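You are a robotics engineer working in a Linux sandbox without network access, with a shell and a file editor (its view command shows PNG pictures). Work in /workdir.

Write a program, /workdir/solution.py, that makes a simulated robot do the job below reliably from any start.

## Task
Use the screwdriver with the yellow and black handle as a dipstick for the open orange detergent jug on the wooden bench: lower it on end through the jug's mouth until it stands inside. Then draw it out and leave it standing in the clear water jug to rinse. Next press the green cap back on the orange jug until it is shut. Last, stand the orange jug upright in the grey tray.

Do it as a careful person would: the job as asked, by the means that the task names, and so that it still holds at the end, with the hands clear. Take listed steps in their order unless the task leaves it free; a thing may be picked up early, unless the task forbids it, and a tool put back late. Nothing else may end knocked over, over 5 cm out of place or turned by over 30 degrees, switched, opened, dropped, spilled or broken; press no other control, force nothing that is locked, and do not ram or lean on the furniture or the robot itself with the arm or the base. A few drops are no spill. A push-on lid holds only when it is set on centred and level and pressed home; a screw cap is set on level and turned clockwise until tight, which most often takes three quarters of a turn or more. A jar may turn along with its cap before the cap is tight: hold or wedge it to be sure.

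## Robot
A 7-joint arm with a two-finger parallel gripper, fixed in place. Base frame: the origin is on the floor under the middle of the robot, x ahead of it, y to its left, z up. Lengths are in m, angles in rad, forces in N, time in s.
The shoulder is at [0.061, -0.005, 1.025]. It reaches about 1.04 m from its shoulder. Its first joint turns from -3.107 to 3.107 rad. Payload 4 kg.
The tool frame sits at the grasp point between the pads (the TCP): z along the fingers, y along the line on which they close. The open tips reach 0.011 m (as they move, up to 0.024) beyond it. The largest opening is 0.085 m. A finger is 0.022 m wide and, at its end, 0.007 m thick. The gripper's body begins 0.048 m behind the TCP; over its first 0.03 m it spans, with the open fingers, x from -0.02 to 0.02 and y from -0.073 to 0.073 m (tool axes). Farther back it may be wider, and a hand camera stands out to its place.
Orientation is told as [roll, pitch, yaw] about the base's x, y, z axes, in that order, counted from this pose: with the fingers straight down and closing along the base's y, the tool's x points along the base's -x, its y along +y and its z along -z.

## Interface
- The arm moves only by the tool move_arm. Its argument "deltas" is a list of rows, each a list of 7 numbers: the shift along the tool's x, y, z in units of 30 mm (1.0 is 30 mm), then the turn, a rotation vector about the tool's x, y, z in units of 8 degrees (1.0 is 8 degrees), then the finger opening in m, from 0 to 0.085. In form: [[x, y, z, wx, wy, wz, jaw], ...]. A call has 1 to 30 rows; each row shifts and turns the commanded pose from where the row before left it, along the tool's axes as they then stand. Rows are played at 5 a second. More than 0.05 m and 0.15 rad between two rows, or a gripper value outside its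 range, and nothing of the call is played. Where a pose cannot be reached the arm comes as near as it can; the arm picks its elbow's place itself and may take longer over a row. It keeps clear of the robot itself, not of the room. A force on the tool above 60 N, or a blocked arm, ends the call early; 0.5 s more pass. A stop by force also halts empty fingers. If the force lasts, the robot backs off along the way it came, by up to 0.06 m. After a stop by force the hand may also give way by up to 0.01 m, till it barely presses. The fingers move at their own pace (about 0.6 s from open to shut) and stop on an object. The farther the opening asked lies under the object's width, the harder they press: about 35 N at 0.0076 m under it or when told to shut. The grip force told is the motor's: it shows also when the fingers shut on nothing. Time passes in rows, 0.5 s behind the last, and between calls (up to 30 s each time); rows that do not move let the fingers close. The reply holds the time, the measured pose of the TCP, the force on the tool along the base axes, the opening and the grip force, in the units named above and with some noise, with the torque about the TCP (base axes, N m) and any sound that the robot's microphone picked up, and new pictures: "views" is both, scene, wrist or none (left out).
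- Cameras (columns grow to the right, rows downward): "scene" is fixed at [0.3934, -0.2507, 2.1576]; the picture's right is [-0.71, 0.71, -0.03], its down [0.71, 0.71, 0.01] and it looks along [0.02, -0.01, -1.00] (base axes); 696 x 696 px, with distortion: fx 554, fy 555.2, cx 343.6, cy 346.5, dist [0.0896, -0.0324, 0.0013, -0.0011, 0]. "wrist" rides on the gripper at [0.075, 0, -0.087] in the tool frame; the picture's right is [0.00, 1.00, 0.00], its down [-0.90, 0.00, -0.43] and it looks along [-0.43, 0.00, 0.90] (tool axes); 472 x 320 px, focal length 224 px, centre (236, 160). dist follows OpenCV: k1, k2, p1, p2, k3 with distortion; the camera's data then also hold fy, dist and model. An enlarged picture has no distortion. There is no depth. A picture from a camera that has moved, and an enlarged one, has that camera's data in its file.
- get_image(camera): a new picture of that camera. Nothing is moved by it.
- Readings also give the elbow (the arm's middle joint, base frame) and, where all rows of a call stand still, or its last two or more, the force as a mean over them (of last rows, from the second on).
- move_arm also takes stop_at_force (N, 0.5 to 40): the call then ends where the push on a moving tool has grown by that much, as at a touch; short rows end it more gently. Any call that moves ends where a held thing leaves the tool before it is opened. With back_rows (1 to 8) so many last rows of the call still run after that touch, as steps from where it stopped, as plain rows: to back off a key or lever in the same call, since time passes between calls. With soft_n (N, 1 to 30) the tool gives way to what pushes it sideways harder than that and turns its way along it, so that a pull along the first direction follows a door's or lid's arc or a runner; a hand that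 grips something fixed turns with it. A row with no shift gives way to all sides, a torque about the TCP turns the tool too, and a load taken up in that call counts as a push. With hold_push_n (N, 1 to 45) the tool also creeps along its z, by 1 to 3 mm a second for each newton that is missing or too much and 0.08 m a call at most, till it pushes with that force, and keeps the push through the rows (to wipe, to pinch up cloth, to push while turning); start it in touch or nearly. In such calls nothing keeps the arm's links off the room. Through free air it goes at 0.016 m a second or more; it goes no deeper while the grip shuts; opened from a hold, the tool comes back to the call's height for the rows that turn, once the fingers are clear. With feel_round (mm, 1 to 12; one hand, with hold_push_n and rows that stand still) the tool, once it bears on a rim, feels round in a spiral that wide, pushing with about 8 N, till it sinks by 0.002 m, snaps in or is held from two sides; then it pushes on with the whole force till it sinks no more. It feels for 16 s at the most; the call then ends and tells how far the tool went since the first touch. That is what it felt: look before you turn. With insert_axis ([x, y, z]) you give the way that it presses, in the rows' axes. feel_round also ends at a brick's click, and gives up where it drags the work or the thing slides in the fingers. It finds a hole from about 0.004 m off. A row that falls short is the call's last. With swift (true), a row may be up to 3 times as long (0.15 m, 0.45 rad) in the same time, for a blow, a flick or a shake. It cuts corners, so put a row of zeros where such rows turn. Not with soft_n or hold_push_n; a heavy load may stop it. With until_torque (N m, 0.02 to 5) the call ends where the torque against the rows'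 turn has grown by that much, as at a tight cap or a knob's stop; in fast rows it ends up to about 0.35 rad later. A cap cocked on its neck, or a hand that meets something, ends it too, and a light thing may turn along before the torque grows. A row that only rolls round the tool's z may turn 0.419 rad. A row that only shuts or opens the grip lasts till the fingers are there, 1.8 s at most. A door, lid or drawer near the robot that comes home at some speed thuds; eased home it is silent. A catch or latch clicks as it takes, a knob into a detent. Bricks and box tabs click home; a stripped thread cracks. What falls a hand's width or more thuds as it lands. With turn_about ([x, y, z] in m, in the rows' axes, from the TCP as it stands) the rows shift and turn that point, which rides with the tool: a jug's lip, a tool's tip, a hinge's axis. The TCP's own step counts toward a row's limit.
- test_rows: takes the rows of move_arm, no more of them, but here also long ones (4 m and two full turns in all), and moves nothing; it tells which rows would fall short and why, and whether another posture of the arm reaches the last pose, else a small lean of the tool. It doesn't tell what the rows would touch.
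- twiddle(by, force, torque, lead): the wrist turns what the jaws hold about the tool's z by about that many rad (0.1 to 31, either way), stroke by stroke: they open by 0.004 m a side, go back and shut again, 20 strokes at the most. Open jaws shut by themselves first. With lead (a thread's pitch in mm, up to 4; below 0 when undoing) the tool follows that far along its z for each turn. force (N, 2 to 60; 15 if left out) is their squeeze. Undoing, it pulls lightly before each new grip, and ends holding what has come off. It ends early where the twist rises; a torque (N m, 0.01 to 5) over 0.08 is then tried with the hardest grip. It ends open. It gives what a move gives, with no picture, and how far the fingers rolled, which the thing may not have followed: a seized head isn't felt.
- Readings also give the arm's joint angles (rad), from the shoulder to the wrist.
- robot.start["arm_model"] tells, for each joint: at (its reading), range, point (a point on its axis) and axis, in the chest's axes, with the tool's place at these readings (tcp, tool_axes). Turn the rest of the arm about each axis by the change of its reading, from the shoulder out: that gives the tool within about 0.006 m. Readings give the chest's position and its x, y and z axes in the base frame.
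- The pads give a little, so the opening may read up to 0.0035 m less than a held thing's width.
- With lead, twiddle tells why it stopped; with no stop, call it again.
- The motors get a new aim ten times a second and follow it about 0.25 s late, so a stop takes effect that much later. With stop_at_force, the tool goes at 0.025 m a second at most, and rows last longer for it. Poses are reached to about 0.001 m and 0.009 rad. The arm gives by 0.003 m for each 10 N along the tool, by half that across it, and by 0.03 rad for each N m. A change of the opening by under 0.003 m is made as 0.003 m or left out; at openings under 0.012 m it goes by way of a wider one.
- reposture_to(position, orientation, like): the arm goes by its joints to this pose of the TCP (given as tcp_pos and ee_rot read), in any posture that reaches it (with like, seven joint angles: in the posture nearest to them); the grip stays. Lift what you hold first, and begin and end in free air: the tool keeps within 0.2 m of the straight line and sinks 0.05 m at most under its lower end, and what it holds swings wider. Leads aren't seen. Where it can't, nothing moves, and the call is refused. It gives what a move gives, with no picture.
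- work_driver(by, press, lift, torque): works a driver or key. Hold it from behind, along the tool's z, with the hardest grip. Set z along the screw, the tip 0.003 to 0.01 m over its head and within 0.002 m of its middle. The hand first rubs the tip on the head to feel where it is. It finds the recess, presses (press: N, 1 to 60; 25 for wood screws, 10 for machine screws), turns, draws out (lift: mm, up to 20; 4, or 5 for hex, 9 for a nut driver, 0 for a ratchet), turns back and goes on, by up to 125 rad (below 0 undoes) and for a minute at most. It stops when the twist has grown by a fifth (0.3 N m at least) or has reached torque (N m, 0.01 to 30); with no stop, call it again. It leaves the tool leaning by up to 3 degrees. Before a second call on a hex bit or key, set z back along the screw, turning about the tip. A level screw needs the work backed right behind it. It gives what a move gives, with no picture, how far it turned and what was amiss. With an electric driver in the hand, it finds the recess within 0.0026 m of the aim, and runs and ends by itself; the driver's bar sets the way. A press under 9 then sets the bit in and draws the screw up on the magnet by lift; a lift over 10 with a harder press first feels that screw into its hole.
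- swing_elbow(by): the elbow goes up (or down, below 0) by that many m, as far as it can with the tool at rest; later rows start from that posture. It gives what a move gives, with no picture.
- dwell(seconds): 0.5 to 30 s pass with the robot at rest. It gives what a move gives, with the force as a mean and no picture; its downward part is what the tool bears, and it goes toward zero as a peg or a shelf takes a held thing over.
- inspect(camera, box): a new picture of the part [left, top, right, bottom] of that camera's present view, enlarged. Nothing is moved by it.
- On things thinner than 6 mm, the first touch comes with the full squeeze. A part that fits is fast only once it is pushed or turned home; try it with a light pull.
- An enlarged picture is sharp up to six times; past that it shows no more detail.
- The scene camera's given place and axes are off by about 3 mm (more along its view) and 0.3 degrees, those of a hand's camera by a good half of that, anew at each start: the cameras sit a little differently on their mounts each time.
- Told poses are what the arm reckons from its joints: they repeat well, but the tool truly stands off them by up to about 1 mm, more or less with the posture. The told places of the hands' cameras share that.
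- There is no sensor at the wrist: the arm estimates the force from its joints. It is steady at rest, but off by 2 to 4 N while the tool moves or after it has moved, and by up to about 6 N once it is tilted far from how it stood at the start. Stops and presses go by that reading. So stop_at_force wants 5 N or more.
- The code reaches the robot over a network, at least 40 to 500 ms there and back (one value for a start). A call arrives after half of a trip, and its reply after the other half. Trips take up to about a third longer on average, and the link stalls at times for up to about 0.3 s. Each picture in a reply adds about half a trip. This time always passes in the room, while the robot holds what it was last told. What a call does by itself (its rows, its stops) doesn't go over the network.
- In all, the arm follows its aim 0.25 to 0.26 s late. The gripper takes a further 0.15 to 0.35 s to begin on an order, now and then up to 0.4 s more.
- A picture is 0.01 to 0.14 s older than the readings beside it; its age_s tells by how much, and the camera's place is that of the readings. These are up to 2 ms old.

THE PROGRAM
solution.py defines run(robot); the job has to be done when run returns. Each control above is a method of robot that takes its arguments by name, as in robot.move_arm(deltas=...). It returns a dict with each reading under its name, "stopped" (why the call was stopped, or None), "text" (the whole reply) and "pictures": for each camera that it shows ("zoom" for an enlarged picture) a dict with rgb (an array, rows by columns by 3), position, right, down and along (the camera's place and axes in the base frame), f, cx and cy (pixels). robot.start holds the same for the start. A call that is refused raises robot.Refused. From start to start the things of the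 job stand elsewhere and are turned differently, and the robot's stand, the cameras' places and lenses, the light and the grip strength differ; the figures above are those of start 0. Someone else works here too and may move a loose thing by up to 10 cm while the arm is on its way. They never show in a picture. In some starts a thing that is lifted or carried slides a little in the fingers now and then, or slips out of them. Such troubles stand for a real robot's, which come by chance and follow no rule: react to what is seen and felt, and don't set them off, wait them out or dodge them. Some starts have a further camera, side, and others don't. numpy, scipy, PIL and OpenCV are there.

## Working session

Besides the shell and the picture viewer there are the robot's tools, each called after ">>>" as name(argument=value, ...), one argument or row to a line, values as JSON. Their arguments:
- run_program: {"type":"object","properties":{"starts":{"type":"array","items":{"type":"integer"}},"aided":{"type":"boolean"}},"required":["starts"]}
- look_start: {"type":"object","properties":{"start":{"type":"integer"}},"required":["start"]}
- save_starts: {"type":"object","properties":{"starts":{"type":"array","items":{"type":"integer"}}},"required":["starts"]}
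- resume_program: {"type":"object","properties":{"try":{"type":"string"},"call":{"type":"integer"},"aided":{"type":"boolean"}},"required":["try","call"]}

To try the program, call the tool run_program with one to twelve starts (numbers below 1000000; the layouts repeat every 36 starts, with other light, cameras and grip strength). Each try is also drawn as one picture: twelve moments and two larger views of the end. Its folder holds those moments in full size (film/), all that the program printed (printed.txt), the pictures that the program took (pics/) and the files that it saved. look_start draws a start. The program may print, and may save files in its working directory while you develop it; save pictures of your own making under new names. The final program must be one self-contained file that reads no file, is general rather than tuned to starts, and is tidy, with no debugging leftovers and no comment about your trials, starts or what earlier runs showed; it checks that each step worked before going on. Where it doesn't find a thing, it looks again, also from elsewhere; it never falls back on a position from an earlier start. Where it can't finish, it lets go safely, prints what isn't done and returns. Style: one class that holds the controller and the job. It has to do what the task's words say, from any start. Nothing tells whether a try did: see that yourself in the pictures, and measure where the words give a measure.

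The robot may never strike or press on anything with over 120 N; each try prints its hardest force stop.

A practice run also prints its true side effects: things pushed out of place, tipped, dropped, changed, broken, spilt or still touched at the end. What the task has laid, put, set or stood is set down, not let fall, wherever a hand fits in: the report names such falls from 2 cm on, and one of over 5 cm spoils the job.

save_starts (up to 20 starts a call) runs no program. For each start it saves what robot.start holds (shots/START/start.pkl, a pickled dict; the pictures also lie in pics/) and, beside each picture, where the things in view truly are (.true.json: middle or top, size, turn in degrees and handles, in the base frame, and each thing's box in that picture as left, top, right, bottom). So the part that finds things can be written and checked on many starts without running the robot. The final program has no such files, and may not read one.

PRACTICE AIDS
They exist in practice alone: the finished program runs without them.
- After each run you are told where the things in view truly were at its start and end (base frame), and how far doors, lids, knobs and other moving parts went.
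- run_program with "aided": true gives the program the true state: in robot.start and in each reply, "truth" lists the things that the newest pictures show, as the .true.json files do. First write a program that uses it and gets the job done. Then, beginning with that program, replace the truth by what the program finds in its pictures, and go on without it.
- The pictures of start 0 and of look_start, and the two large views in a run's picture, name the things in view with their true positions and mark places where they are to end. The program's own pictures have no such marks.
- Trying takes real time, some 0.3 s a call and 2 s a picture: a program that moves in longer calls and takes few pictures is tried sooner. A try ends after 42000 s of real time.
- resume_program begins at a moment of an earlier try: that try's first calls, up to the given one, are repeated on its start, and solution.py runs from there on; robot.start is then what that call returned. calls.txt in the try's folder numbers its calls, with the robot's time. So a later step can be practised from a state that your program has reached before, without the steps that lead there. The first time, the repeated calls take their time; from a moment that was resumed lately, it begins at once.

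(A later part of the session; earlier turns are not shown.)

```bash
cd /workdir; sed -n 1,420p dev/sol.py
```

```text
"""Dip the screwdriver in the detergent jug, rinse it, shut the jug and stand it in the tray.

Things are found with the wrist camera: each has a model of coloured convex parts, which is
fitted to the pictures. Moves are planned with a model of the hand made of balls.

A pose is (x, y, z, heading, tilt). For the tool, the heading is that of its camera side, and a
tilt swings the fingers from straight down toward it. For a thing, the heading is that of its x
axis, and a tilt raises that axis.
"""
import contextlib
import itertools
import re

import cv2
import numpy as np
from scipy.spatial.transform import Rotation

UP = np.array([0, 0, 1.0])
RISE = np.array([0, 0, 1.0, 0, 0])


def heading(angle):
    return np.stack([np.cos(angle), np.sin(angle), np.zeros_like(angle)], -1)


def wrap(angle):
    return (angle + np.pi) % (2 * np.pi) - np.pi


def tool_axes(pose):
    """The tool's x, y and z as columns, for one pose or an array of poses."""
    level, tilt = heading(pose[..., 3]), pose[..., 4:5]
    return np.stack([level * np.cos(tilt) + UP * np.sin(tilt), heading(pose[..., 3] - np.pi / 2),
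                     level * np.sin(tilt) - UP * np.cos(tilt)], -1)


def thing_axes(pose):
    return tool_axes(pose) * (1, -1, -1)


def place(pose, points):
    """Where points of a thing's model lie in the base frame."""
    return pose[:3] + np.asarray(points) @ thing_axes(pose).T


def middle_of(name, pose):
    return place(pose, np.mean(BULK[name], 0)[:3])


def bearing(point):
    return np.arctan2(point[..., 1] - SHOULDER[1], point[..., 0] - SHOULDER[0])


def apart(a, b):
    return np.linalg.norm(a[..., :2] - b[..., :2], axis=-1)


def span(a, b):
    """The length of the way between two poses, with their turns counted in."""
    shift, turn = (b - a)[..., :3], (b - a)[..., 3:]
    return np.linalg.norm(shift, axis=-1) + 0.2 * np.linalg.norm(turn, axis=-1)


def crowding(room):
    """The cost of having little room round the arm."""
    return np.where(room > 0.004, 30 * np.maximum(0.035 - room, 0), np.inf)


def hold_on(tool, pose):
    return np.r_[(pose - tool)[:3] @ tool_axes(tool), wrap((pose - tool)[3:])]


def carried(tool, hold):
    return tool + np.r_[tool_axes(tool) @ hold[:3], hold[3:]]


def tool_for(pose, hold):
    """The tool's pose that brings what it holds so to this pose, with the wrist least wound."""
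    tool = pose - hold * (0, 0, 0, 1, 1)
    tool[..., :3] -= tool_axes(tool) @ hold[:3]
    tool[..., 3] = bearing(tool) + wrap(tool[..., 3] - bearing(tool))
    tool[..., 4] = wrap(tool[..., 4])
    return tool


def on_end(pose):
    """Whether a thing's x axis is upright: a standing screwdriver, or a cap on its side."""
    return abs(np.sin(pose[4])) > 0.8


def facing(pose, azimuth):
    """The same pose of a round thing, told with this heading."""
    return np.r_[pose[:3], azimuth, pose[4] * np.copysign(1, np.cos(pose[3] - azimuth))]


def squared(pose, tool):
    """A lying screwdriver's pose once the pads have turned it square to them."""
    turn = wrap(2 * (tool[3] - pose[3])) / 2
    offset = Rotation.from_rotvec(turn * UP).apply((pose - tool)[:3])
    return np.r_[tool[:3] + offset, pose[3] + turn, pose[4]]


def rested(name, pose):
    """The nearest pose in which a thing rests on the bench."""
    tilt = np.pi / 2 * np.round(pose[4] / (np.pi / 2)) if name == CAP else 0
    height = PATCH[name][3] + CAP_RADIUS * abs(np.sin(tilt)) + CAP_HEIGHT * (np.cos(tilt) < -0.5)
    return np.r_[pose[:2], TOP + height, pose[3], tilt]


def drawn_back(tool):
    return tool - np.r_[0.08 * tool_axes(tool)[:, 2], 0, 0]


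def lathe(*profile, axis=2, square=0.0):
    """Corners of a round (or squarish) solid with these pairs of height and radius."""
    a = np.linspace(0, 2 * np.pi, 24, endpoint=False)
    ring = heading(a) * (1 + square * np.sin(2 * a[:, None]) ** 2)
    return np.roll(np.vstack([ring * r + UP * h for h, r in profile]), axis - 2, 1)


def block(xs, ys, zs=(0,)):
    return np.array(list(itertools.product(xs, ys, zs)), float)


def bars(radius, *corners):
    """The pieces of a handle that runs through these (x, z) corners."""
    knob = radius * np.vstack([np.eye(3), -np.eye(3)])
    return [np.vstack([knob + (x, 0, z) for x, z in pair]) for pair in zip(corners, corners[1:])]


# The robot. A hold is a pose relative to the tool: a place in its axes, then two angles added.
SHOULDER = np.array([0.06, 0, 1.025])
UPPER_ARM, FOREARM, HAND = 0.421, 0.314, 0.3095
OPEN, AJAR = 0.085, 0.065
LOOK_DOWN = 0.45  # the tilt at which the camera looks straight down
CAMERA = np.array([0.075, 0, -0.087, 0, 0])
FINGERTIP = np.array([-0.009, 0, 0.024, 0, 0])  # the lower edge of the shut, tilted fingers
HAND_BALLS = [(0, 0, -0.075, 0.03), (0, 0, -0.1, 0.04), (0, 0, -0.14, 0.042), (0, 0, -0.18, 0.042),
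              (0, 0, -0.22, 0.042), (0, 0, -0.26, 0.048), (0, 0, -0.31, 0.065),
              (-0.035, 0, -0.105, 0.03), (0.083, 0, -0.1, 0.025), (0.055, 0, -0.115, 0.015),
              (0.062, 0.025, -0.15, 0.028), (0.062, -0.025, -0.15, 0.028)]
# The left finger's outline in the picture, at openings of 0.085 m and 0.033 m.
FINGER_OUTLINE = np.array([
    [(0, 275), (25, 260), (60, 262), (88, 243), (118, 206), (142, 190), (154, 192), (159, 218),
     (132, 283), (131, 320), (0, 320)],
    [(0, 318), (112, 232), (150, 234), (166, 215), (178, 188), (195, 182), (203, 186), (204, 215),
     (196, 262), (193, 320), (0, 320)]], float)

# The work place. The bench's own frame sits at the middle of its front edge, x toward the wall.
TOP = 0.88
BENCH_SIDE = np.array([0.32, -0.32, TOP, -np.pi / 4, 0])  # where the first look for it goes
FURNITURE = np.array([  # boxes as x, y and z ranges in that frame
    (0, 0.5, -0.52, 0.52, -1, 0),  # bench
    (0.293, 0.5, -0.3, 0.35, 0, 0.035), (0.273, 0.5, 0.05, 0.4, 0, 0.07),  # tools at its back
    (0.363, 0.5, 0.01, 0.51, 0.165, 0.46),  # cabinet
    (0.393, 0.5, -0.52, -0.01, 0.12, 0.39), (0.233, 0.5, -0.6, 0.6, 0.7, 1.4),  # shelves
    (0.498, 2, -2, 2, -1, 2), (-2, 2, -2, -0.57, -1, 2), (-2, 2, 0.575, 2, -1, 2)])  # walls, rack
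SURVEYS = [[(0, 0.27, 0.5), (0, 0, 0.5), (0, -0.27, 0.5)],  # camera places in that frame
           [(0.12, -0.33, 0.44), (0.12, -0.11, 0.44), (0.12, 0.11, 0.44), (0.12, 0.33, 0.44)]]

# The things. Jugs have their handle along x. The screwdriver's origin is in its yellow butt.
JUG, WATER, CAP, TRAY, DRIVER = 'orange jug', 'water jug', 'cap', 'tray', 'screwdriver'
BUTT, BENCH = 'butt', 'bench'
THINGS = (JUG, TRAY, WATER, CAP, DRIVER)
FLOOR = 0.004  # thickness of the jugs' and the tray's bottoms
RIM = {JUG: 0.165, WATER: 0.15}
OVER_RIM = 0.05  # height over the rim at which the screwdriver's tip comes and goes
LEAN = {JUG: np.radians(7.5), WATER: np.radians(18)}  # of the screwdriver when it rests on the rim
TIP_OFFSET = 0.014  # from the jug's axis to the tip of the leaning screwdriver
SEAT = 0.152  # height of the cap's foot when it sits on the neck
CAP_RADIUS, CAP_HEIGHT, CAP_GRIP = 0.036, 0.038, 0.024
TURNING = (0.97, 0.97 - np.pi / 2)  # the tool's tilts at the ends of a quarter turn of the cap
# The cap's way onto the neck: its foot's height over the rim, its lead and its tilt.
CAPPING = [(0.03, 0, 0), (0.024, -0.015, 0.42), (0.002, -0.015, 0.42), (0.002, 0.001, 0.42),
           (0.001, 0.005, 0.2), (-0.005, 0.007, 0), (-0.006, 0.004, 0), (SEAT - RIM[JUG], 0.004, 0)]
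COLLAR, LENGTH = 0.095, 0.211  # from the screwdriver's origin to its collar and its tip
BUTT_HOLD = np.array([0.0227, 0, 0.0024, 0, np.radians(25)])
# Where, from its butt, a lying screwdriver may be taken to move it, and what each place costs.
DEPTHS = {0.044: 0, 0.03: 0.03, 0.122: 1, 0.155: 1.5}
WIDTH, OPENING = {DRIVER: 0.0335, CAP: 0.072}, {DRIVER: AJAR, CAP: OPEN}
SHAFT_WIDTH = 0.006

COLOURS = {'none': 0, 'blank': 0, 'orange': 1, 'yellow': 2, 'black': 0.7, 'steel': 0.5, 'green': 1,
           'blue': 3, 'water': 1, 'grey': 1, 'wood': 1, 'other': 1}  # with their weights in a fit
CODE = {colour: i for i, colour in enumerate(COLOURS)}
WEIGHTS = np.array(list(COLOURS.values()), np.float32)
YELLOW_BUTT = lathe((0.005, 0.005), (0.002, 0.0105), (-0.004, 0.016), (-0.014, 0.0175),
                    axis=0, square=0.06) * (1, 1, 0.93)
PARTS = {
    JUG: [('orange', lathe((0, 0.045), (0.006, 0.048), (0.115, 0.048), (0.147, 0.03))),
          ('orange', lathe((0.147, 0.0295), (0.165, 0.0295))), ('blank', lathe((0.165, 0.028)))]
    + [('orange', bar) for bar in bars(0.0065, (0.045, 0.11), (0.085, 0.103), (0.085, 0.04),
                                       (0.045, 0.03))],
    WATER: [('water', lathe((0.07, 0.051), (0.077, 0.053)))]
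    + [('blue', bar) for bar in bars(0.006, (0.06, 0.131), (0.094, 0.13), (0.093, 0.037),
                                     (0.056, 0.036))],
    CAP: [('green', lathe((0, CAP_RADIUS), (CAP_HEIGHT, 0.034)))],
    TRAY: [('grey', block((-0.09, 0.09), (-0.06, 0.06), (0, 0.03)))],
    DRIVER: [('yellow', YELLOW_BUTT),
             ('black', lathe((-0.015, 0.0175), (-0.04, 0.0177), (-0.076, 0.0098),
                             axis=0, square=0.06) * (1, 1, 0.93)),
             ('yellow', lathe((-0.077, 0.0114), (-0.097, 0.0114), (-0.101, 0.009), axis=0)),
             ('steel', lathe((-0.101, 0.003), (-0.207, 0.003), axis=0))],
    BUTT: [('yellow', YELLOW_BUTT)],
    BENCH: [('wood', block((0, 0.33), (-0.52, 0.52))), ('other', block((-0.06, 0), (-0.52, 0.52)))]
    + [('other', block((0, 0.33), (0.52 * s, 0.56 * s))) for s in (-1, 1)]}
# How a thing is first spotted: the colour, height and radius of a patch, and its origin's height.
PATCH = {JUG: ('orange', 0.09, 0.035, 0), WATER: ('water', 0.07, 0.03, 0),
         CAP: ('green', 0.025, 0.02, 0), TRAY: ('grey', 0.015, 0.04, 0),
         DRIVER: ('yellow', 0.016, 0.008, 0.0155), BUTT: ('yellow', 0.205, 0.008, 0.209)}
# The colour that must end at a thing's outline, and how much it counts where it doesn't.
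HALO = {JUG: ('orange', 1), WATER: ('blue', 1), CAP: ('green', 1), TRAY: ('grey', 2),
        DRIVER: ('black', 0.35), BUTT: ('yellow', 1)}
BULK = {  # balls that stand for a thing in planning
    JUG: [(0, 0, 0.05, 0.05), (0, 0, 0.105, 0.049), (0, 0, 0.142, 0.034), (0.075, 0, 0.105, 0.02)],
    WATER: [(0, 0, 0.105, 0.05), (0.082, 0, 0.128, 0.02)]
    + [(*(0.042 * heading(a))[:2], 0.137, 0.02) for a in np.arange(12) * np.pi / 6],
    CAP: [(0, 0, 0.019, 0.038)],
    TRAY: [(x, y, 0.012, 0.036) for x in (-0.06, -0.02, 0.02, 0.06) for y in (-0.03, 0.03)],
    DRIVER: [(-x, 0, 0, 0.019 if x < 0.1 else 0.008) for x in np.linspace(0.005, 0.205, 9)]}
GOOD_MATCH, SURE_MATCH = 0.35, {JUG: 0.5, WATER: 0.85}
REACH = {JUG: 0.2, WATER: 0.2, TRAY: 0.2}  # how far from its last place a thing is looked for
SLIDE, TURN, LIFT = 0.008 * np.eye(5)[:2], 0.12 * np.eye(5)[3:4], 0.004 * np.eye(5)[2:3]
MARGIN = 0.022  # kept round the arm on its way
SAG = 0.025  # more room kept under a load, which may slide down in the fingers
ATTEMPTS = 16


class DetergentJob:
    """The controller and the job. A step that goes wrong raises RuntimeError and is tried again."""

    def __init__(self, robot):
        self.robot = robot
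        self.reading = robot.start
        self.jaw = OPEN
        roll = robot.start['joint angles'][6]
        self.pose = np.array([0, 0, 0, bearing(np.array(robot.start['tcp_pos'])) + roll, 0])
        self.rebase()
        self.random = np.random.default_rng(0)
        self.bench = BENCH_SIDE
        self.wood = None  # the bench's colour, against which all others are judged
        self.mount = np.zeros(3)  # correction of the camera's place, in the tool's axes
        self.things = {}  # poses at which things last rested
        self.held = {}  # holds of what is carried
        self.leeway = 0.0  # taken off the things' generous bulks where a step finds no room
        self.bumps = []  # balls where a finger may have met an unknown thing
        self.skew = 0.0  # the held screwdriver's angle toward the tool's y
        self.level = False  # whether the load has to stay level and low
        self.dipped = self.rinsing = self.shut = self.stowed = False

    # ---- The job ----

    def run(self):
        troubles = []
        for _ in range(ATTEMPTS):
            try:
                self.get_clear()
                if troubles[-3:] == 3 * troubles[-1:]:
                    self.let_go_below()
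                elif troubles[-2:] == 2 * troubles[-1:] or self.level:
                    self.put_down()  # another hold may do better
                self.survey()
                if not self.steps_left():
                    return
                for step, _ in self.steps_left():
                    step()
                    self.leeway = 0.0
            except (RuntimeError, self.robot.Refused) as trouble:
                print(f'Trouble: {trouble}')
                troubles.append(str(trouble))
                if 'room' in troubles[-1]:
                    self.leeway = min(self.leeway + 0.006, 0.018)
                if troubles[-5:] == 5 * troubles[-1:]:
                    break
        self.give_up()

    def steps_left(self):
        steps = [(self.dipped, self.dip, 'standing the screwdriver in the orange jug'),
                 (self.rinsing, self.rinse, 'standing the screwdriver in the water jug'),
                 (self.shut, self.shut_jug, 'pressing the cap shut'),
                 (self.stowed, self.stow_jug, 'standing the orange jug in the tray')]
        return [(step, text) for done, step, text in steps if not done]

    def dip(self):
        self.stand_driver_in(JUG)
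        self.dipped = True

    def rinse(self):
        self.stand_driver_in(WATER)
        self.rinsing = True

    def shut_jug(self):
        if not self.cap_is_seated():
            if CAP not in self.held:
                self.take_cap()
            self.set_cap_on()
        self.press_cap()

    def stow_jug(self):
        self.look_down_at(TRAY)
        self.look_aslant_at(JUG)
        _, grasp = self.approach(CAP, self.plan_jug_grasp)
        if not self.cap_is_on():
            raise RuntimeError('the jug is not seen under its cap')
        self.things[JUG][:2] = self.things[CAP][:2]
        self.lower(grasp)
        self.take(CAP, JUG, level=True)
        self.move(self.pose + 0.04 * RISE, step=0.006)
        self.set_down(self.carry_to_tray(), OPEN)
        self.move(self.pose + 0.06 * RISE)
        self.stowed = True

    def get_clear(self):
        """Rises from wherever a step ended."""
        self.rebase()
        self.bumps = []
        heights = np.arange(0, 0.25, 0.03)
        room = self.clearance(self.pose + np.outer(heights, RISE))
        if room[0] < 0.02:
            self.feel(self.pose + heights[np.argmax(np.minimum(room, 0.025))] * RISE, 15)
        if not self.held:
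            self.grip(OPEN)

    def give_up(self):
        for step in (self.get_clear, self.put_down, self.let_go_below):
            try:
                step()
            except (RuntimeError, self.robot.Refused) as trouble:
                print(f'Trouble: {trouble}')
        for _, text in self.steps_left():
            print(f'Not done: {text}')

    # ---- The screwdriver ----

    def take_driver(self):
        jug = self.driver_stands_in()
        if jug:
            self.draw_driver_from(jug)
        else:
            self.pick_up(DRIVER, self.plan_lying_grasp)
            self.move(self.pose + 0.04 * RISE, step=0.012)
            self.fit_held(self.look())

    def draw_driver_from(self, jug):
        self.grip(AJAR)
        _, grasp = self.approach(DRIVER, lambda: self.plan_standing_grasp(jug))
        self.lower(grasp)
        pose = self.things[DRIVER]
        lean = (np.pi / 2 - pose[4]) * np.cos(pose[3] - grasp[3])
        self.things[DRIVER] = np.r_[pose[:3], grasp[3], np.pi / 2 - lean]
        self.take(DRIVER)
        self.lower(self.upright_in(jug, grasp[3], 0.025), 10)
        for _ in range(3):  # once more for each slide in the fingers
            self.lower(self.upright_in(jug, grasp[3], RIM[jug] + OVER_RIM), 10)
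            hold = self.held[DRIVER]
            self.fit_held(self.look())
            if np.linalg.norm((hold - self.held[DRIVER])[:3]) < 0.012:
                break

    def plan_lying_grasp(self):
        """A grasp by the butt or, where there is no room for it, a move to where there is."""
        pose = self.things[DRIVER]
        grasp = tool_for(pose, BUTT_HOLD)
        room = self.sweep([grasp + 0.06 * RISE, grasp], skip=[DRIVER]).min()
        if room >= 0.015:
            return [grasp + 0.06 * RISE, grasp]
        moves = [(4 + crowding(room), [grasp])]
        spots = self.spots_for(DRIVER, 0)
        later = self.room_to_stand(tool_for(spots, BUTT_HOLD), {DRIVER: BUTT_HOLD})
        spots, later = (each[np.argsort(-later)[:600]] for each in (spots, later))
        worth = crowding(later - 0.008) + 5 * np.maximum(0.1 - self.on_bench(spots[:, :3])[:, 0], 0)
        for skew, depth, turn, tilt in itertools.product((0, 0.5, -0.5), DEPTHS, (0, np.pi),
                                                         (0, 0.2, -0.2, 0.45, 0.7)):
            grasp = tool_for(np.r_[place(pose, (-depth, 0, 0)), pose[3] + turn + skew, tilt],
                             np.array([0, 0, 0.011, 0, 0]))
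            room = self.sweep([grasp + 0.06 * RISE, grasp], skip=[DRIVER]).min()
            cost = 4 * abs(skew) + 0.3 * abs(tilt) + DEPTHS[depth] + crowding(room + 0.004)
            if cost < min(each for each, _ in moves):
                hold = hold_on(grasp, squared(pose, grasp))
                more, goal = self.best_shift(DRIVER, grasp, hold, spots, worth)
                moves.append((cost + more, [grasp, goal]))
        cost, path = min(moves, key=lambda move: move[0])
        if np.isinf(cost):
            raise RuntimeError('no room to take the screwdriver')
        return [path[0] + 0.06 * RISE, *path]

    def plan_standing_grasp(self, jug):
        pose = self.things[DRIVER]
        paths, costs = [], []
        for azimuth in np.r_[self.headings(pose), self.pose[3]]:
            lean = (np.pi / 2 - pose[4]) * heading(pose[3] - azimuth)
            grasp = tool_for(np.r_[pose[:3], azimuth, np.pi / 2 - lean[0]], BUTT_HOLD)
            paths.append([drawn_back(grasp), grasp, grasp + (RIM[jug] + OVER_RIM) * RISE])
            costs.append(5 * abs(lean[1]) + span(self.pose, paths[-1][0]))
        return self.choose(paths, costs, skip=[DRIVER, jug])[:2]

    def upright_in(self, jug, azimuth, height, lean=0.0, offset=0.0):
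        """The tool's pose that has the screwdriver's tip at this height in the jug."""
        tip = self.things[jug][:3] + height * UP - offset * heading(azimuth)
        butt = tip + LENGTH * (np.cos(lean) * UP + np.sin(lean) * heading(azimuth))
        butt += self.skew * (LENGTH - max(RIM[jug] - height, 0)) * heading(azimuth + np.pi / 2)
        return tool_for(np.r_[butt, azimuth, np.pi / 2 - lean], self.held[DRIVER])

    def plan_insertion(self, jug):
        paths, costs = [], []
        for azimuth in self.headings(self.things[jug]):
            rest = self.upright_in(jug, azimuth, FLOOR, LEAN[jug], TIP_OFFSET)
            paths.append([self.upright_in(jug, azimuth, RIM[jug] + OVER_RIM),
                          self.upright_in(jug, azimuth, 0.09), rest, drawn_back(rest)])
            aside = abs(azimuth - bearing(self.things[jug]))
            costs.append(0.5 * abs(aside - 0.5) + 0.1 * abs(azimuth - self.pose[3]))
        return self.choose(paths, costs, skip=[jug], low=True)

    def stand_driver_in(self, jug):
        if DRIVER not in self.held:
            self.take_driver()
        for again in range(4):
            before = self.things[jug]
            self.look_aslant_at(jug)
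            above = self.plan_insertion(jug)[0]
```

```bash
cd /workdir; cp dev/sol.py /tmp/keep.py; sed -n 420,900p dev/sol.py
```

```text
            above = self.plan_insertion(jug)[0]
            self.travel(above)
            view = self.look()
            self.fit_held(view)
            if self.is_below(view, jug) or again and apart(before, self.things[jug]) < 0.012:
                break
        else:
            raise RuntimeError(f'the {jug} is not under the screwdriver')
        self.settle(self.upright_in(jug, above[3], RIM[jug] + 0.025))
        self.lower(self.upright_in(jug, above[3], 0.09), 6)
        rest = self.upright_in(jug, above[3], FLOOR, LEAN[jug], TIP_OFFSET)
        self.lower(rest + 0.02 * RISE, 6)
        self.set_down(rest, AJAR)
        self.move(drawn_back(self.pose), step=0.015)
        self.observe(DRIVER)
        if self.driver_stands_in() != jug:
            raise RuntimeError(f'the screwdriver does not stand in the {jug}')

    def driver_stands_in(self):
        pose = self.things[DRIVER]
        if DRIVER not in self.held and on_end(pose):
            return min((JUG, WATER), key=lambda jug: apart(pose, self.things[jug]))

    # ---- The cap ----

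    def plan_cap_grasp(self):
        pose = self.things[CAP]
        paths, costs = [], []
        for azimuth, tilt in itertools.product(self.headings(pose), (LOOK_DOWN, 0.6)):
            grasp = np.r_[pose[:3] + CAP_GRIP * UP, azimuth, tilt]
            paths.append([grasp + 0.06 * RISE, grasp])
            costs.append(0.3 * abs(azimuth - bearing(grasp)) + tilt)
        if not pose[4]:
            with contextlib.suppress(RuntimeError):
                return self.choose(paths, costs, [CAP, JUG] if self.cap_is_up() else [CAP], True)
        return self.plan_cap_move()

    def plan_cap_move(self):
        """A move of the cap to where there is room, with a quarter turn up if it has fallen."""
        pose = self.things[CAP]
        middle = place(pose, (0, 0, CAP_GRIP if np.cos(pose[4]) > -0.5 else CAP_HEIGHT - CAP_GRIP))

        def turn_by(grasp):
            turn = sum(TURNING) - 2 * grasp[4]
            gain = np.cos(facing(pose, grasp[3])[4] + turn) - np.cos(pose[4])
            return turn * (abs(turn) > 1.5 and gain > 0.5)

        azimuths = pose[3] + np.arange(0, 6.2, np.pi if on_end(pose) else np.pi / 12)
        grasps = [tool_for(np.r_[middle, azimuth, tilt], np.zeros(5))
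                  for azimuth, tilt in itertools.product(azimuths, (*TURNING, -0.3, 0, 0.3, 0.6))]
        paths = [[grasp + 0.06 * RISE, grasp] for grasp in grasps]
        costs = [span(self.pose, grasp) - 2 * abs(turn_by(grasp)) for grasp in grasps]
        above, grasp = self.choose(paths, costs, skip=[CAP], low=True)
        pose = facing(pose, grasp[3])
        hold, tilt = hold_on(grasp, pose), pose[4] + turn_by(grasp)
        spots = self.spots_for(CAP, tilt)
        level = tool_for(spots, hold) * (1, 1, 1, 1, 0)
        if np.cos(tilt) < 0.5:  # another quarter turn will follow
            tilts = TURNING[::1 if np.sin(tilt) > 0 else -1]
            regrasps = [tool_for(level + (0, 0, 0, back, each), np.zeros(5))
                        for back, each in zip((0, np.pi), tilts)]
        else:
            regrasps = [np.c_[level[:, :3], bearing(level), np.full(len(level), LOOK_DOWN)]]
        later = np.max([self.room_to_stand(each, {}, [CAP]) for each in regrasps], 0)
        cost, goal = self.best_shift(CAP, grasp, hold, spots, crowding(later))
        if np.isinf(cost):
            raise RuntimeError('no room to move the cap')
        return [above, grasp, goal]

    def take_cap(self):
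        self.pick_up(CAP, self.plan_cap_grasp)
        if self.things[CAP][2] < TOP + SEAT / 2:  # its known height shows the camera's error
            self.fit_held(self.look())
            error = carried(self.pose, self.held[CAP])[2] - TOP
            self.mount -= error * tool_axes(self.pose)[2]
        self.move(self.pose + 0.04 * RISE, step=0.012)

    def cap_over_neck(self, azimuth, height, ahead=0.0, tilt=0.0):
        foot = self.things[JUG][:3] + (RIM[JUG] + height) * UP + ahead * heading(azimuth)
        return tool_for(np.r_[foot, azimuth, tilt], self.held[CAP])

    def plan_capping(self):
        paths, costs = [], []
        for azimuth in self.headings(self.things[JUG]):
            path = [self.cap_over_neck(azimuth, *stage) for stage in CAPPING]
            paths.append([self.cap_over_neck(azimuth, 0.04, -0.105), *path])
            costs.append(0.3 * abs(azimuth - bearing(path[0])) + 1.5 * self.hazard(paths[-1][0]))
        return self.choose(paths, costs, skip=[JUG], low=True)

    def set_cap_on(self):
        """Hooks the tilted cap's low edge over the neck, which centres it, and levels it."""
        azimuth = self.approach(JUG, self.plan_capping)[0][3]
        self.check_cap_hold()
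        self.move(self.cap_over_neck(azimuth, *CAPPING[0]), step=0.02)
        self.fit_held(self.look())
        self.check_cap_hold()
        tilted, *hooking, seated = (self.cap_over_neck(azimuth, *stage) for stage in CAPPING[1:])
        self.settle(tilted)
        self.move(*hooking, step=0.008, stop_at_force=8)
        if self.feel(seated - 0.012 * RISE, 6, step=0.002):
            raise RuntimeError('the cap did not meet the neck')
        if self.pose[2] > seated[2] + 0.009:
            raise RuntimeError('the cap is caught on the rim')
        self.release(OPEN)
        self.move(self.pose + 0.06 * RISE, step=0.015)
        self.observe(CAP)
        if not self.cap_is_seated():
            raise RuntimeError('the cap does not sit on the neck')

    def check_cap_hold(self):
        middle = place(carried(self.pose, self.held[CAP]), (0, 0, CAP_GRIP))
        if np.linalg.norm(middle - self.pose[:3]) > 0.009:
            self.level = True  # so it is put down and taken anew
            raise RuntimeError('the cap has slid in the fingers')

    def plan_press(self):
        top = self.things[CAP][:3] + CAP_HEIGHT * UP
        paths, costs = [], []
        for azimuth, tilt in itertools.product(self.headings(top), (LOOK_DOWN, 0.6)):
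            touch = tool_for(np.r_[top, azimuth, tilt], FINGERTIP)
            paths.append([touch + 0.04 * RISE, touch])
            costs.append(span(self.pose, touch) + tilt)
        return self.choose(paths, costs, skip=[CAP, JUG])

    def press_cap(self):
        """Presses the middle of the cap with the shut fingers, ever harder, until it snaps."""
        above, touch = self.approach(CAP, self.plan_press)
        self.grip(0)
        if self.feel(touch - 0.012 * RISE, 6, step=0.003):
            raise RuntimeError('the fingers did not meet the cap')
        for _ in range(18):
            if self.shut or self.reading['ft_force'][2] > 48:
                break
            self.move(self.pose - 0.0025 * RISE)
        self.shut = True  # put to the proof when the jug is lifted by it
        self.move(above, step=0.015)
        self.grip(OPEN)
        self.observe(CAP)
        if not self.cap_is_on():
            raise RuntimeError('the cap did not stay on the neck')

    def cap_is_up(self):
        return CAP not in self.held and self.things[CAP][2] > TOP + SEAT / 2

    def cap_is_on(self):
        return self.cap_is_up() and apart(self.things[CAP], self.things[JUG]) < 0.03

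    def cap_is_seated(self):
        return self.cap_is_on() and self.things[CAP][2] < self.things[JUG][2] + SEAT + 0.007

    # ---- The shut jug ----

    def place_in_tray(self, start, hold):
        """The tool's best pose for standing the jug in the tray, and how awkward that is."""
        tray = self.things[TRAY]
        end, askew = block((0, np.pi), np.radians([0, 20, -20, 35, -35]))[:, :2].T
        middles = tray[:3] + FLOOR * UP - 0.015 * heading(tray[3] + end)
        goals = tool_for(np.c_[middles, tray[3] + end + askew, 0 * end], hold)
        room = self.room_to_stand(goals, {JUG: hold}, [CAP, TRAY])
        backward = ((start - tray)[:3] * heading(goals[:, 3])).sum(1) / apart(start, tray)
        costs = (0.3 * np.abs(askew) + 0.3 * np.abs(goals[:, 3] - bearing(goals))
                 + span(start, goals) + 0.5 * np.maximum(backward, 0) + crowding(room))
        return goals[np.argmin(costs)], costs.min()

    def plan_jug_grasp(self):
        jug = self.things[JUG]
        paths, costs = [], []
        for azimuth, tilt in itertools.product(self.headings(jug), (LOOK_DOWN, 0.6)):
            grasp = np.r_[self.things[CAP][:2], jug[2] + SEAT + CAP_GRIP, azimuth, tilt]
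            paths.append([grasp + 0.06 * RISE, grasp])
            costs.append(self.place_in_tray(grasp, hold_on(grasp, jug))[1]
                         + tilt + 0.3 * abs(azimuth - bearing(jug)))
        return self.choose(paths, costs, skip=[CAP, JUG])

    def carry_to_tray(self):
        """Carries the jug low, looks at it and at the tray from near by, and crosses the rim."""
        hold = self.held[CAP]
        for _ in range(4):
            tray = self.things[TRAY]
            goal, cost = self.place_in_tray(self.pose, self.held[JUG])
            if np.isinf(cost):
                raise RuntimeError('no room for the hand at the tray')
            way = self.route(goal + 0.036 * RISE, [TRAY])
            poses = np.vstack([np.linspace(a, b) for a, b in zip([self.pose, *way], way)])
            self.travel(poses[np.argmax(apart(poses, tray) < 0.175)])
            view = self.look()
            self.check_jug_follows(view)
            self.fit_held(view)
            if span(hold, self.held[CAP]) > 0.013:
                raise RuntimeError('the jug has slid in the fingers')
            self.update(view, TRAY)
            if apart(tray, self.things[TRAY]) < 0.012:
                self.move(self.pose + 0.012 * RISE, step=0.006)
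                self.travel(goal + 0.048 * RISE, [TRAY])
                return goal
        raise RuntimeError('the tray does not stay in one place')

    def check_jug_follows(self, view):
        left, lifted = self.things[JUG], view['held'][JUG]
        views = self.unhidden([view], JUG, left)
        if (apart(left, lifted) > 0.06 and self.match(views, JUG, left) > GOOD_MATCH
                and self.score(views, JUG, left) > self.score(views, JUG, lifted)):
            self.lose_jug()

    def lose_jug(self):
        del self.held[JUG]
        self.level = False
        raise RuntimeError('the cap came off the jug')

    def jug_is_in_tray(self):
        tray = self.things[TRAY]
        along, across, _ = np.abs((self.things[CAP] - tray)[:3] @ thing_axes(tray))
        return along < 0.05 and across < 0.02

    # ---- Handling ----

    def headings(self, point):
        return bearing(point) + np.radians(np.arange(-90, 91, 15))

    def approach(self, name, plan):
        """Goes to the start of a planned path and looks; plans anew while the thing has moved."""
        for _ in range(4):
            path, before = plan(), self.things[name]
            self.travel(path[0])
            self.observe(name)
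            after = self.things[name]
            turn = (thing_axes(after) - thing_axes(before))[:, 0 if name == DRIVER else 2]
            stands = name == DRIVER and on_end(before) and on_end(after)  # its lean is uncertain
            if apart(before, after) < 0.012 and (stands or np.linalg.norm(turn) < 0.07):
                return [pose + (after - before) * (1, 1, 0, 0, 0) for pose in path]
        raise RuntimeError(f'the {name} does not stay in one place')

    def pick_up(self, name, plan):
        """Grips a thing, having first moved it wherever the plan ends with a place for it."""
        for _ in range(7):
            self.look_down_at(name)
            self.grip(OPENING[name])
            above, grasp, *spot = self.approach(name, plan)
            if not self.feel(grasp, 8):
                print(f'Trouble: the fingers met something beside the {name}')
                tips = block([0], (-self.jaw / 2, self.jaw / 2), [0.012]) @ tool_axes(self.pose).T
                self.bumps += [(*(self.pose[:3] + tip), 0.012) for tip in tips]
                self.move(above, step=0.015)
                continue
            self.bumps = []
            self.take(name, level=bool(spot))
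            if not spot:
                return
            self.move(grasp + 0.04 * RISE, step=0.01)
            self.travel(spot[0] + 0.04 * RISE)
            self.set_down(spot[0], OPENING[name])
            self.move(self.pose + 0.06 * RISE)
        raise RuntimeError(f'the {name} does not come to lie as needed')

    def take(self, *names, level=False):
        opening, width = self.jaw, WIDTH[names[0]]
        if DRIVER in names and apart(self.pose, self.things[DRIVER]) > COLLAR:
            width = SHAFT_WIDTH
        if abs(self.grip(0) - width) > min(0.006, 0.6 * width):
            self.grip(opening)
            raise RuntimeError(f'the fingers missed the {names[0]}')
        if CAP in names:
            self.things[CAP] = facing(self.things[CAP], self.pose[3])
        else:
            self.things[DRIVER] = squared(self.things[DRIVER], self.pose)
        self.held = {name: hold_on(self.pose, self.things[name]) for name in names}
        self.level, self.skew = level, 0.0

    def resting(self):
        return {name: pose for name, pose in self.things.items() if name not in self.held}

    def release(self, opening):
        self.things.update({name: carried(self.pose, hold) for name, hold in self.held.items()})
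        self.held, self.level = {}, False
        self.grip(opening)

    def check_grip(self):
        left = 'left the tool' in (self.reading['stopped'] or '')
        if self.held and (left or self.reading['grip_width'] < 0.002):
            lost = ' and the '.join(self.held)
            self.release(OPEN)
            raise RuntimeError(f'the {lost} slipped from the fingers')
        if JUG in self.held and not self.shut:
            self.things[JUG] = rested(JUG, carried(self.pose, self.held[JUG]))
            self.lose_jug()

    def set_down(self, goal, opening):
        """Lowers the load until it bears, near the goal's height, and lets go."""
        name = next(iter(self.held))
        highest = carried(goal, self.held[name])[2] + 0.018
        if self.feel(goal - 0.025 * RISE, 6, step=0.002):
            if JUG in self.held:
                self.lose_jug()
            raise RuntimeError('the load found nothing to stand on')
        if carried(self.pose, self.held[name])[2] > highest:
            self.fit_held(self.look())  # it may have slid in the fingers
        if carried(self.pose, self.held[name])[2] > highest:
            raise RuntimeError('the load met something on its way down')
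        self.release(opening)

    def spots_for(self, name, tilt):
        """Poses, drawn at random, in which a thing rests well on the bench with this tilt."""
        spots = self.random.uniform((0, -0.46, 0, 0, 0), (0.28, 0.46, 0, 2 * np.pi, 0), (12000, 5))
        spots[:, :3] = place(self.bench, spots[:, :3])
        spots[:, [2, 4]] = rested(name, tilt * np.eye(5)[4])[[2, 4]]
        bulk = np.array(BULK[name])
        inward = self.on_bench(spots[:, None, :3] + bulk[:, :3] @ thing_axes(spots).swapaxes(1, 2))
        return spots[(np.abs(inward[..., 0] - 0.15) + bulk[:, 3]).max(1) < 0.135]

    def best_shift(self, name, start, hold, spots, costs=0):
        """The cost and the tool's pose of the best of these spots; a low, straight way is liked."""
        goals = tool_for(spots, hold)
        costs = 1 + costs + span(start, goals) + crowding(self.room_to_stand(goals, {name: hold}))
        for i in np.argsort(costs)[:60]:
            way = np.linspace(start, goals[i], 25) + 0.04 * RISE
            if self.clearance(way, [name], True, {name: hold}).min() > MARGIN:
                costs[i] -= 1
                break
        return costs.min(), goals[np.argmin(costs)]

    def room_to_stand(self, poses, held, skip=()):
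        return np.minimum(*(self.clearance(poses + height * RISE, [*held, *skip], True, held)
                            for height in (0, 0.06)))

    def put_down(self):
        if self.held:
            name = JUG if JUG in self.held else next(iter(self.held))
            hold = self.held[name]
            spots = self.spots_for(name, carried(self.pose, hold)[4])
            cost, goal = self.best_shift(name, self.pose, hold, spots)
            if np.isinf(cost):
                raise RuntimeError(f'no room to put the {name} down')
            for pose in self.route(goal + 0.04 * RISE):
                self.lower(pose, 10)
            self.set_down(goal, OPEN)
            self.move(self.pose + 0.06 * RISE)

    def let_go_below(self):
        """Lowers the load where it is, and lets go only if something bears it."""
        if self.held:
            self.feel(np.r_[self.pose[:2], TOP, self.pose[3:]], 6)
            if self.reading['stopped']:
                self.release(OPEN)
                self.get_clear()

    # ---- Looking ----

    def survey(self):
        """Finds the bench and all things from high up, and checks what has been done so far."""
        views, found = [], {}
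        for stations in SURVEYS:
            shots = []
            for pose in self.survey_poses(stations):
                self.travel(pose)
                shots.append(self.shoot())
            if self.wood is None:
                self.wood = np.median(self.chroma(shots[1]['rgb'])[60:170, 100:380], (0, 1))
            views += [self.prepare(shot) for shot in shots]
            if not self.things:
                self.find_bench(views)
            found = {name: name in self.held or self.locate(views, name, REACH.get(name))
                     for name in THINGS}
            if found[DRIVER] and self.driver_stands_in():  # it hides much of that jug
                found[self.driver_stands_in()] = True
            if all(found.values()):
                self.rinsing &= self.driver_stands_in() == WATER
                self.shut &= self.cap_is_on()
                self.stowed &= self.shut and self.jug_is_in_tray()
                return
        raise RuntimeError('not seen: ' + ', '.join(name for name in found if not found[name]))

    def survey_poses(self, stations):
        return [tool_for(np.r_[point, self.bench[3], 0.52], CAMERA)
                for point in place(self.bench, stations)]

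    def find_bench(self, views):
        points = place(self.bench, block(np.arange(-0.09, 0.1, 0.03), (-0.05, 0, 0.05)))
        pose = self.best(views, BENCH, [np.r_[point, self.bench[3:]] for point in points])
        self.bench = self.refine(views, BENCH, pose, np.vstack([2 * SLIDE, TURN / 6]), 4)

    def look_at(self, name, height, backs):
        """Observes a thing from this height and one of these distances back, best the first."""
        middle = middle_of(name, self.things[name])
        paths, costs, tilts = [], [], (LOOK_DOWN, 0.6, 0.3, 0.8)
        for azimuth, tilt, back in itertools.product(self.headings(middle), tilts, backs):
            point = np.r_[middle[:2], TOP + height] - back * heading(azimuth)
            pose = tool_for(np.r_[point, azimuth, tilt], CAMERA)
            paths.append([pose])
            costs.append(abs(tilt - LOOK_DOWN) + 0.3 * abs(azimuth - bearing(middle))
                         + 5 * abs(back - backs[0]) + self.hazard(pose))
        pose, = self.choose(paths, costs)
        self.travel(pose)
        if any(self.twists()) and not self.held:  # there is room to undo them only high up
            self.travel(min(self.survey_poses(SURVEYS[0]), key=lambda high: span(high, pose)))
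            self.travel(pose)
        self.observe(name)

    def look_down_at(self, name):
        self.look_at(name, self.things[name][2] - TOP + 0.26, (0, 0.04, 0.08, 0.14))

    def look_aslant_at(self, jug):
        """Looks at a jug from where neither its cap nor a thing in the hand hides it."""
        self.look_at(jug, 0.41, (0.12, 0.15, 0.1, 0.18))

    def observe(self, name):
        view = self.look()
        self.fit_held(view)
        if not self.update(view, name):
            raise RuntimeError(f'the {name} is not seen where it was')

    def update(self, view, name):
        """Locates this thing anew, and any other that is plainly no longer where it was."""
        for other, pose in self.resting().items():
            sight = middle_of(other, pose) - view['position']
            if other == name or on_end(pose) or np.hypot(*sight[:2]) > -1.2 * sight[2]:
                continue  # a shallow view misleads
            views = self.unhidden([view], other, pose)
            if (self.share_seen(views, other, pose) > 0.4
                    and self.match(views, other, pose) < GOOD_MATCH):
                self.locate([view], other, 0.16, least=0.6)
        return self.locate([view], name, 0.16)

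    def locate(self, views, name, within=None, least=GOOD_MATCH):
        """Keeps the best fit of a thing, anywhere or this near to its last place, if it is good."""
        fits = [self.fit(views, name, pose) for pose in self.search(views, name)]
        if name == DRIVER:
            fits += self.standing_fits(views)
        if name == CAP:
            fits += self.side_fits(views, [pose for _, pose in fits])
            fits += [self.fit(views, CAP, pose) for pose in self.search(views, CAP, SEAT)]
        if name == WATER and TRAY in self.things:  # the tray has the water's colour
            fits = [fit for fit in fits if apart(fit[1], self.things[TRAY]) > 0.08]
        last = self.things.get(name)
        if last is not None:
            fits = [fit for fit in fits if not within or apart(fit[1], last) < within]
            if on_end(last) == (name == CAP):
                merit, pose = self.fit(views, name, rested(name, last))
                fits.append((merit + 0.05, pose))
        merit, pose = max(fits, key=lambda fit: fit[0], default=(0, None))
        if merit > least:
            if DRIVER in self.things and self.driver_stands_in() == name:
                self.things[DRIVER][:2] += (pose - last)[:2]
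            if name == CAP and pose[2] == TOP and self.looks_hollow(views, pose):
                pose = rested(CAP, pose + np.pi * np.eye(5)[4])
            self.things[name] = pose
        return merit > least

    def fit(self, views, name, pose):
        """The best pose near this one, and its merit; little seen or oddly placed counts less."""
        views = self.unhidden(views, name, pose)
        if name != CAP or on_end(pose):
            sideways = np.r_[0.008 * heading(pose[3] + np.pi / 2), 0, 0]
            steps = np.vstack([SLIDE, TURN, TURN + sideways, TURN - sideways])
        else:
            steps = np.vstack([SLIDE, LIFT]) if pose[2] > TOP + SEAT / 2 else SLIDE
        pose = self.refine(views, name, pose, steps)
        inward = self.on_bench(middle_of(name, pose))[0]
        astray = max(0.015 - inward, inward - 0.31, 0)
        enough = 0.12 if name == JUG and self.shut else 0.33  # the cap hides most of its jug
        seen = min(1, self.share_seen(views, name, pose) / enough)
        return seen * self.match(views, name, pose) - 10 * astray, pose

    def standing_fits(self, views):
        """The screwdriver standing in a jug: its lean follows from where the butt is."""
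        jugs = [self.things[jug] for jug in (JUG, WATER) if jug in self.things]
        for pose in self.search(views, BUTT) if jugs else []:
            pose = self.refine(views, BUTT, pose, SLIDE)
            jug = min(jugs, key=lambda jug: apart(jug, pose))
            if apart(jug, pose) < 0.1:
                x, y = (pose - jug)[:2]
                lean = np.arcsin((np.hypot(x, y) + TIP_OFFSET) / LENGTH)
                pose[2:] = TOP + FLOOR + LENGTH * np.cos(lean), np.arctan2(y, x), np.pi / 2 - lean
                pose = self.refine(views, BUTT, pose, SLIDE / 2)
                yield 2 * self.match(views, BUTT, pose) - 0.4, pose  # on the scale of whole fits

    def side_fits(self, views, poses):
        """The cap lying on its side at these places."""
        for x, y, *_ in poses:
            turned = [rested(CAP, np.r_[(x, y, 0) + CAP_HEIGHT / 2 * heading(a), a, np.pi / 2])
                      for a in np.arange(0, np.pi, 0.2)]
            merit, pose = self.fit(views, CAP, self.best(views, CAP, turned))
```

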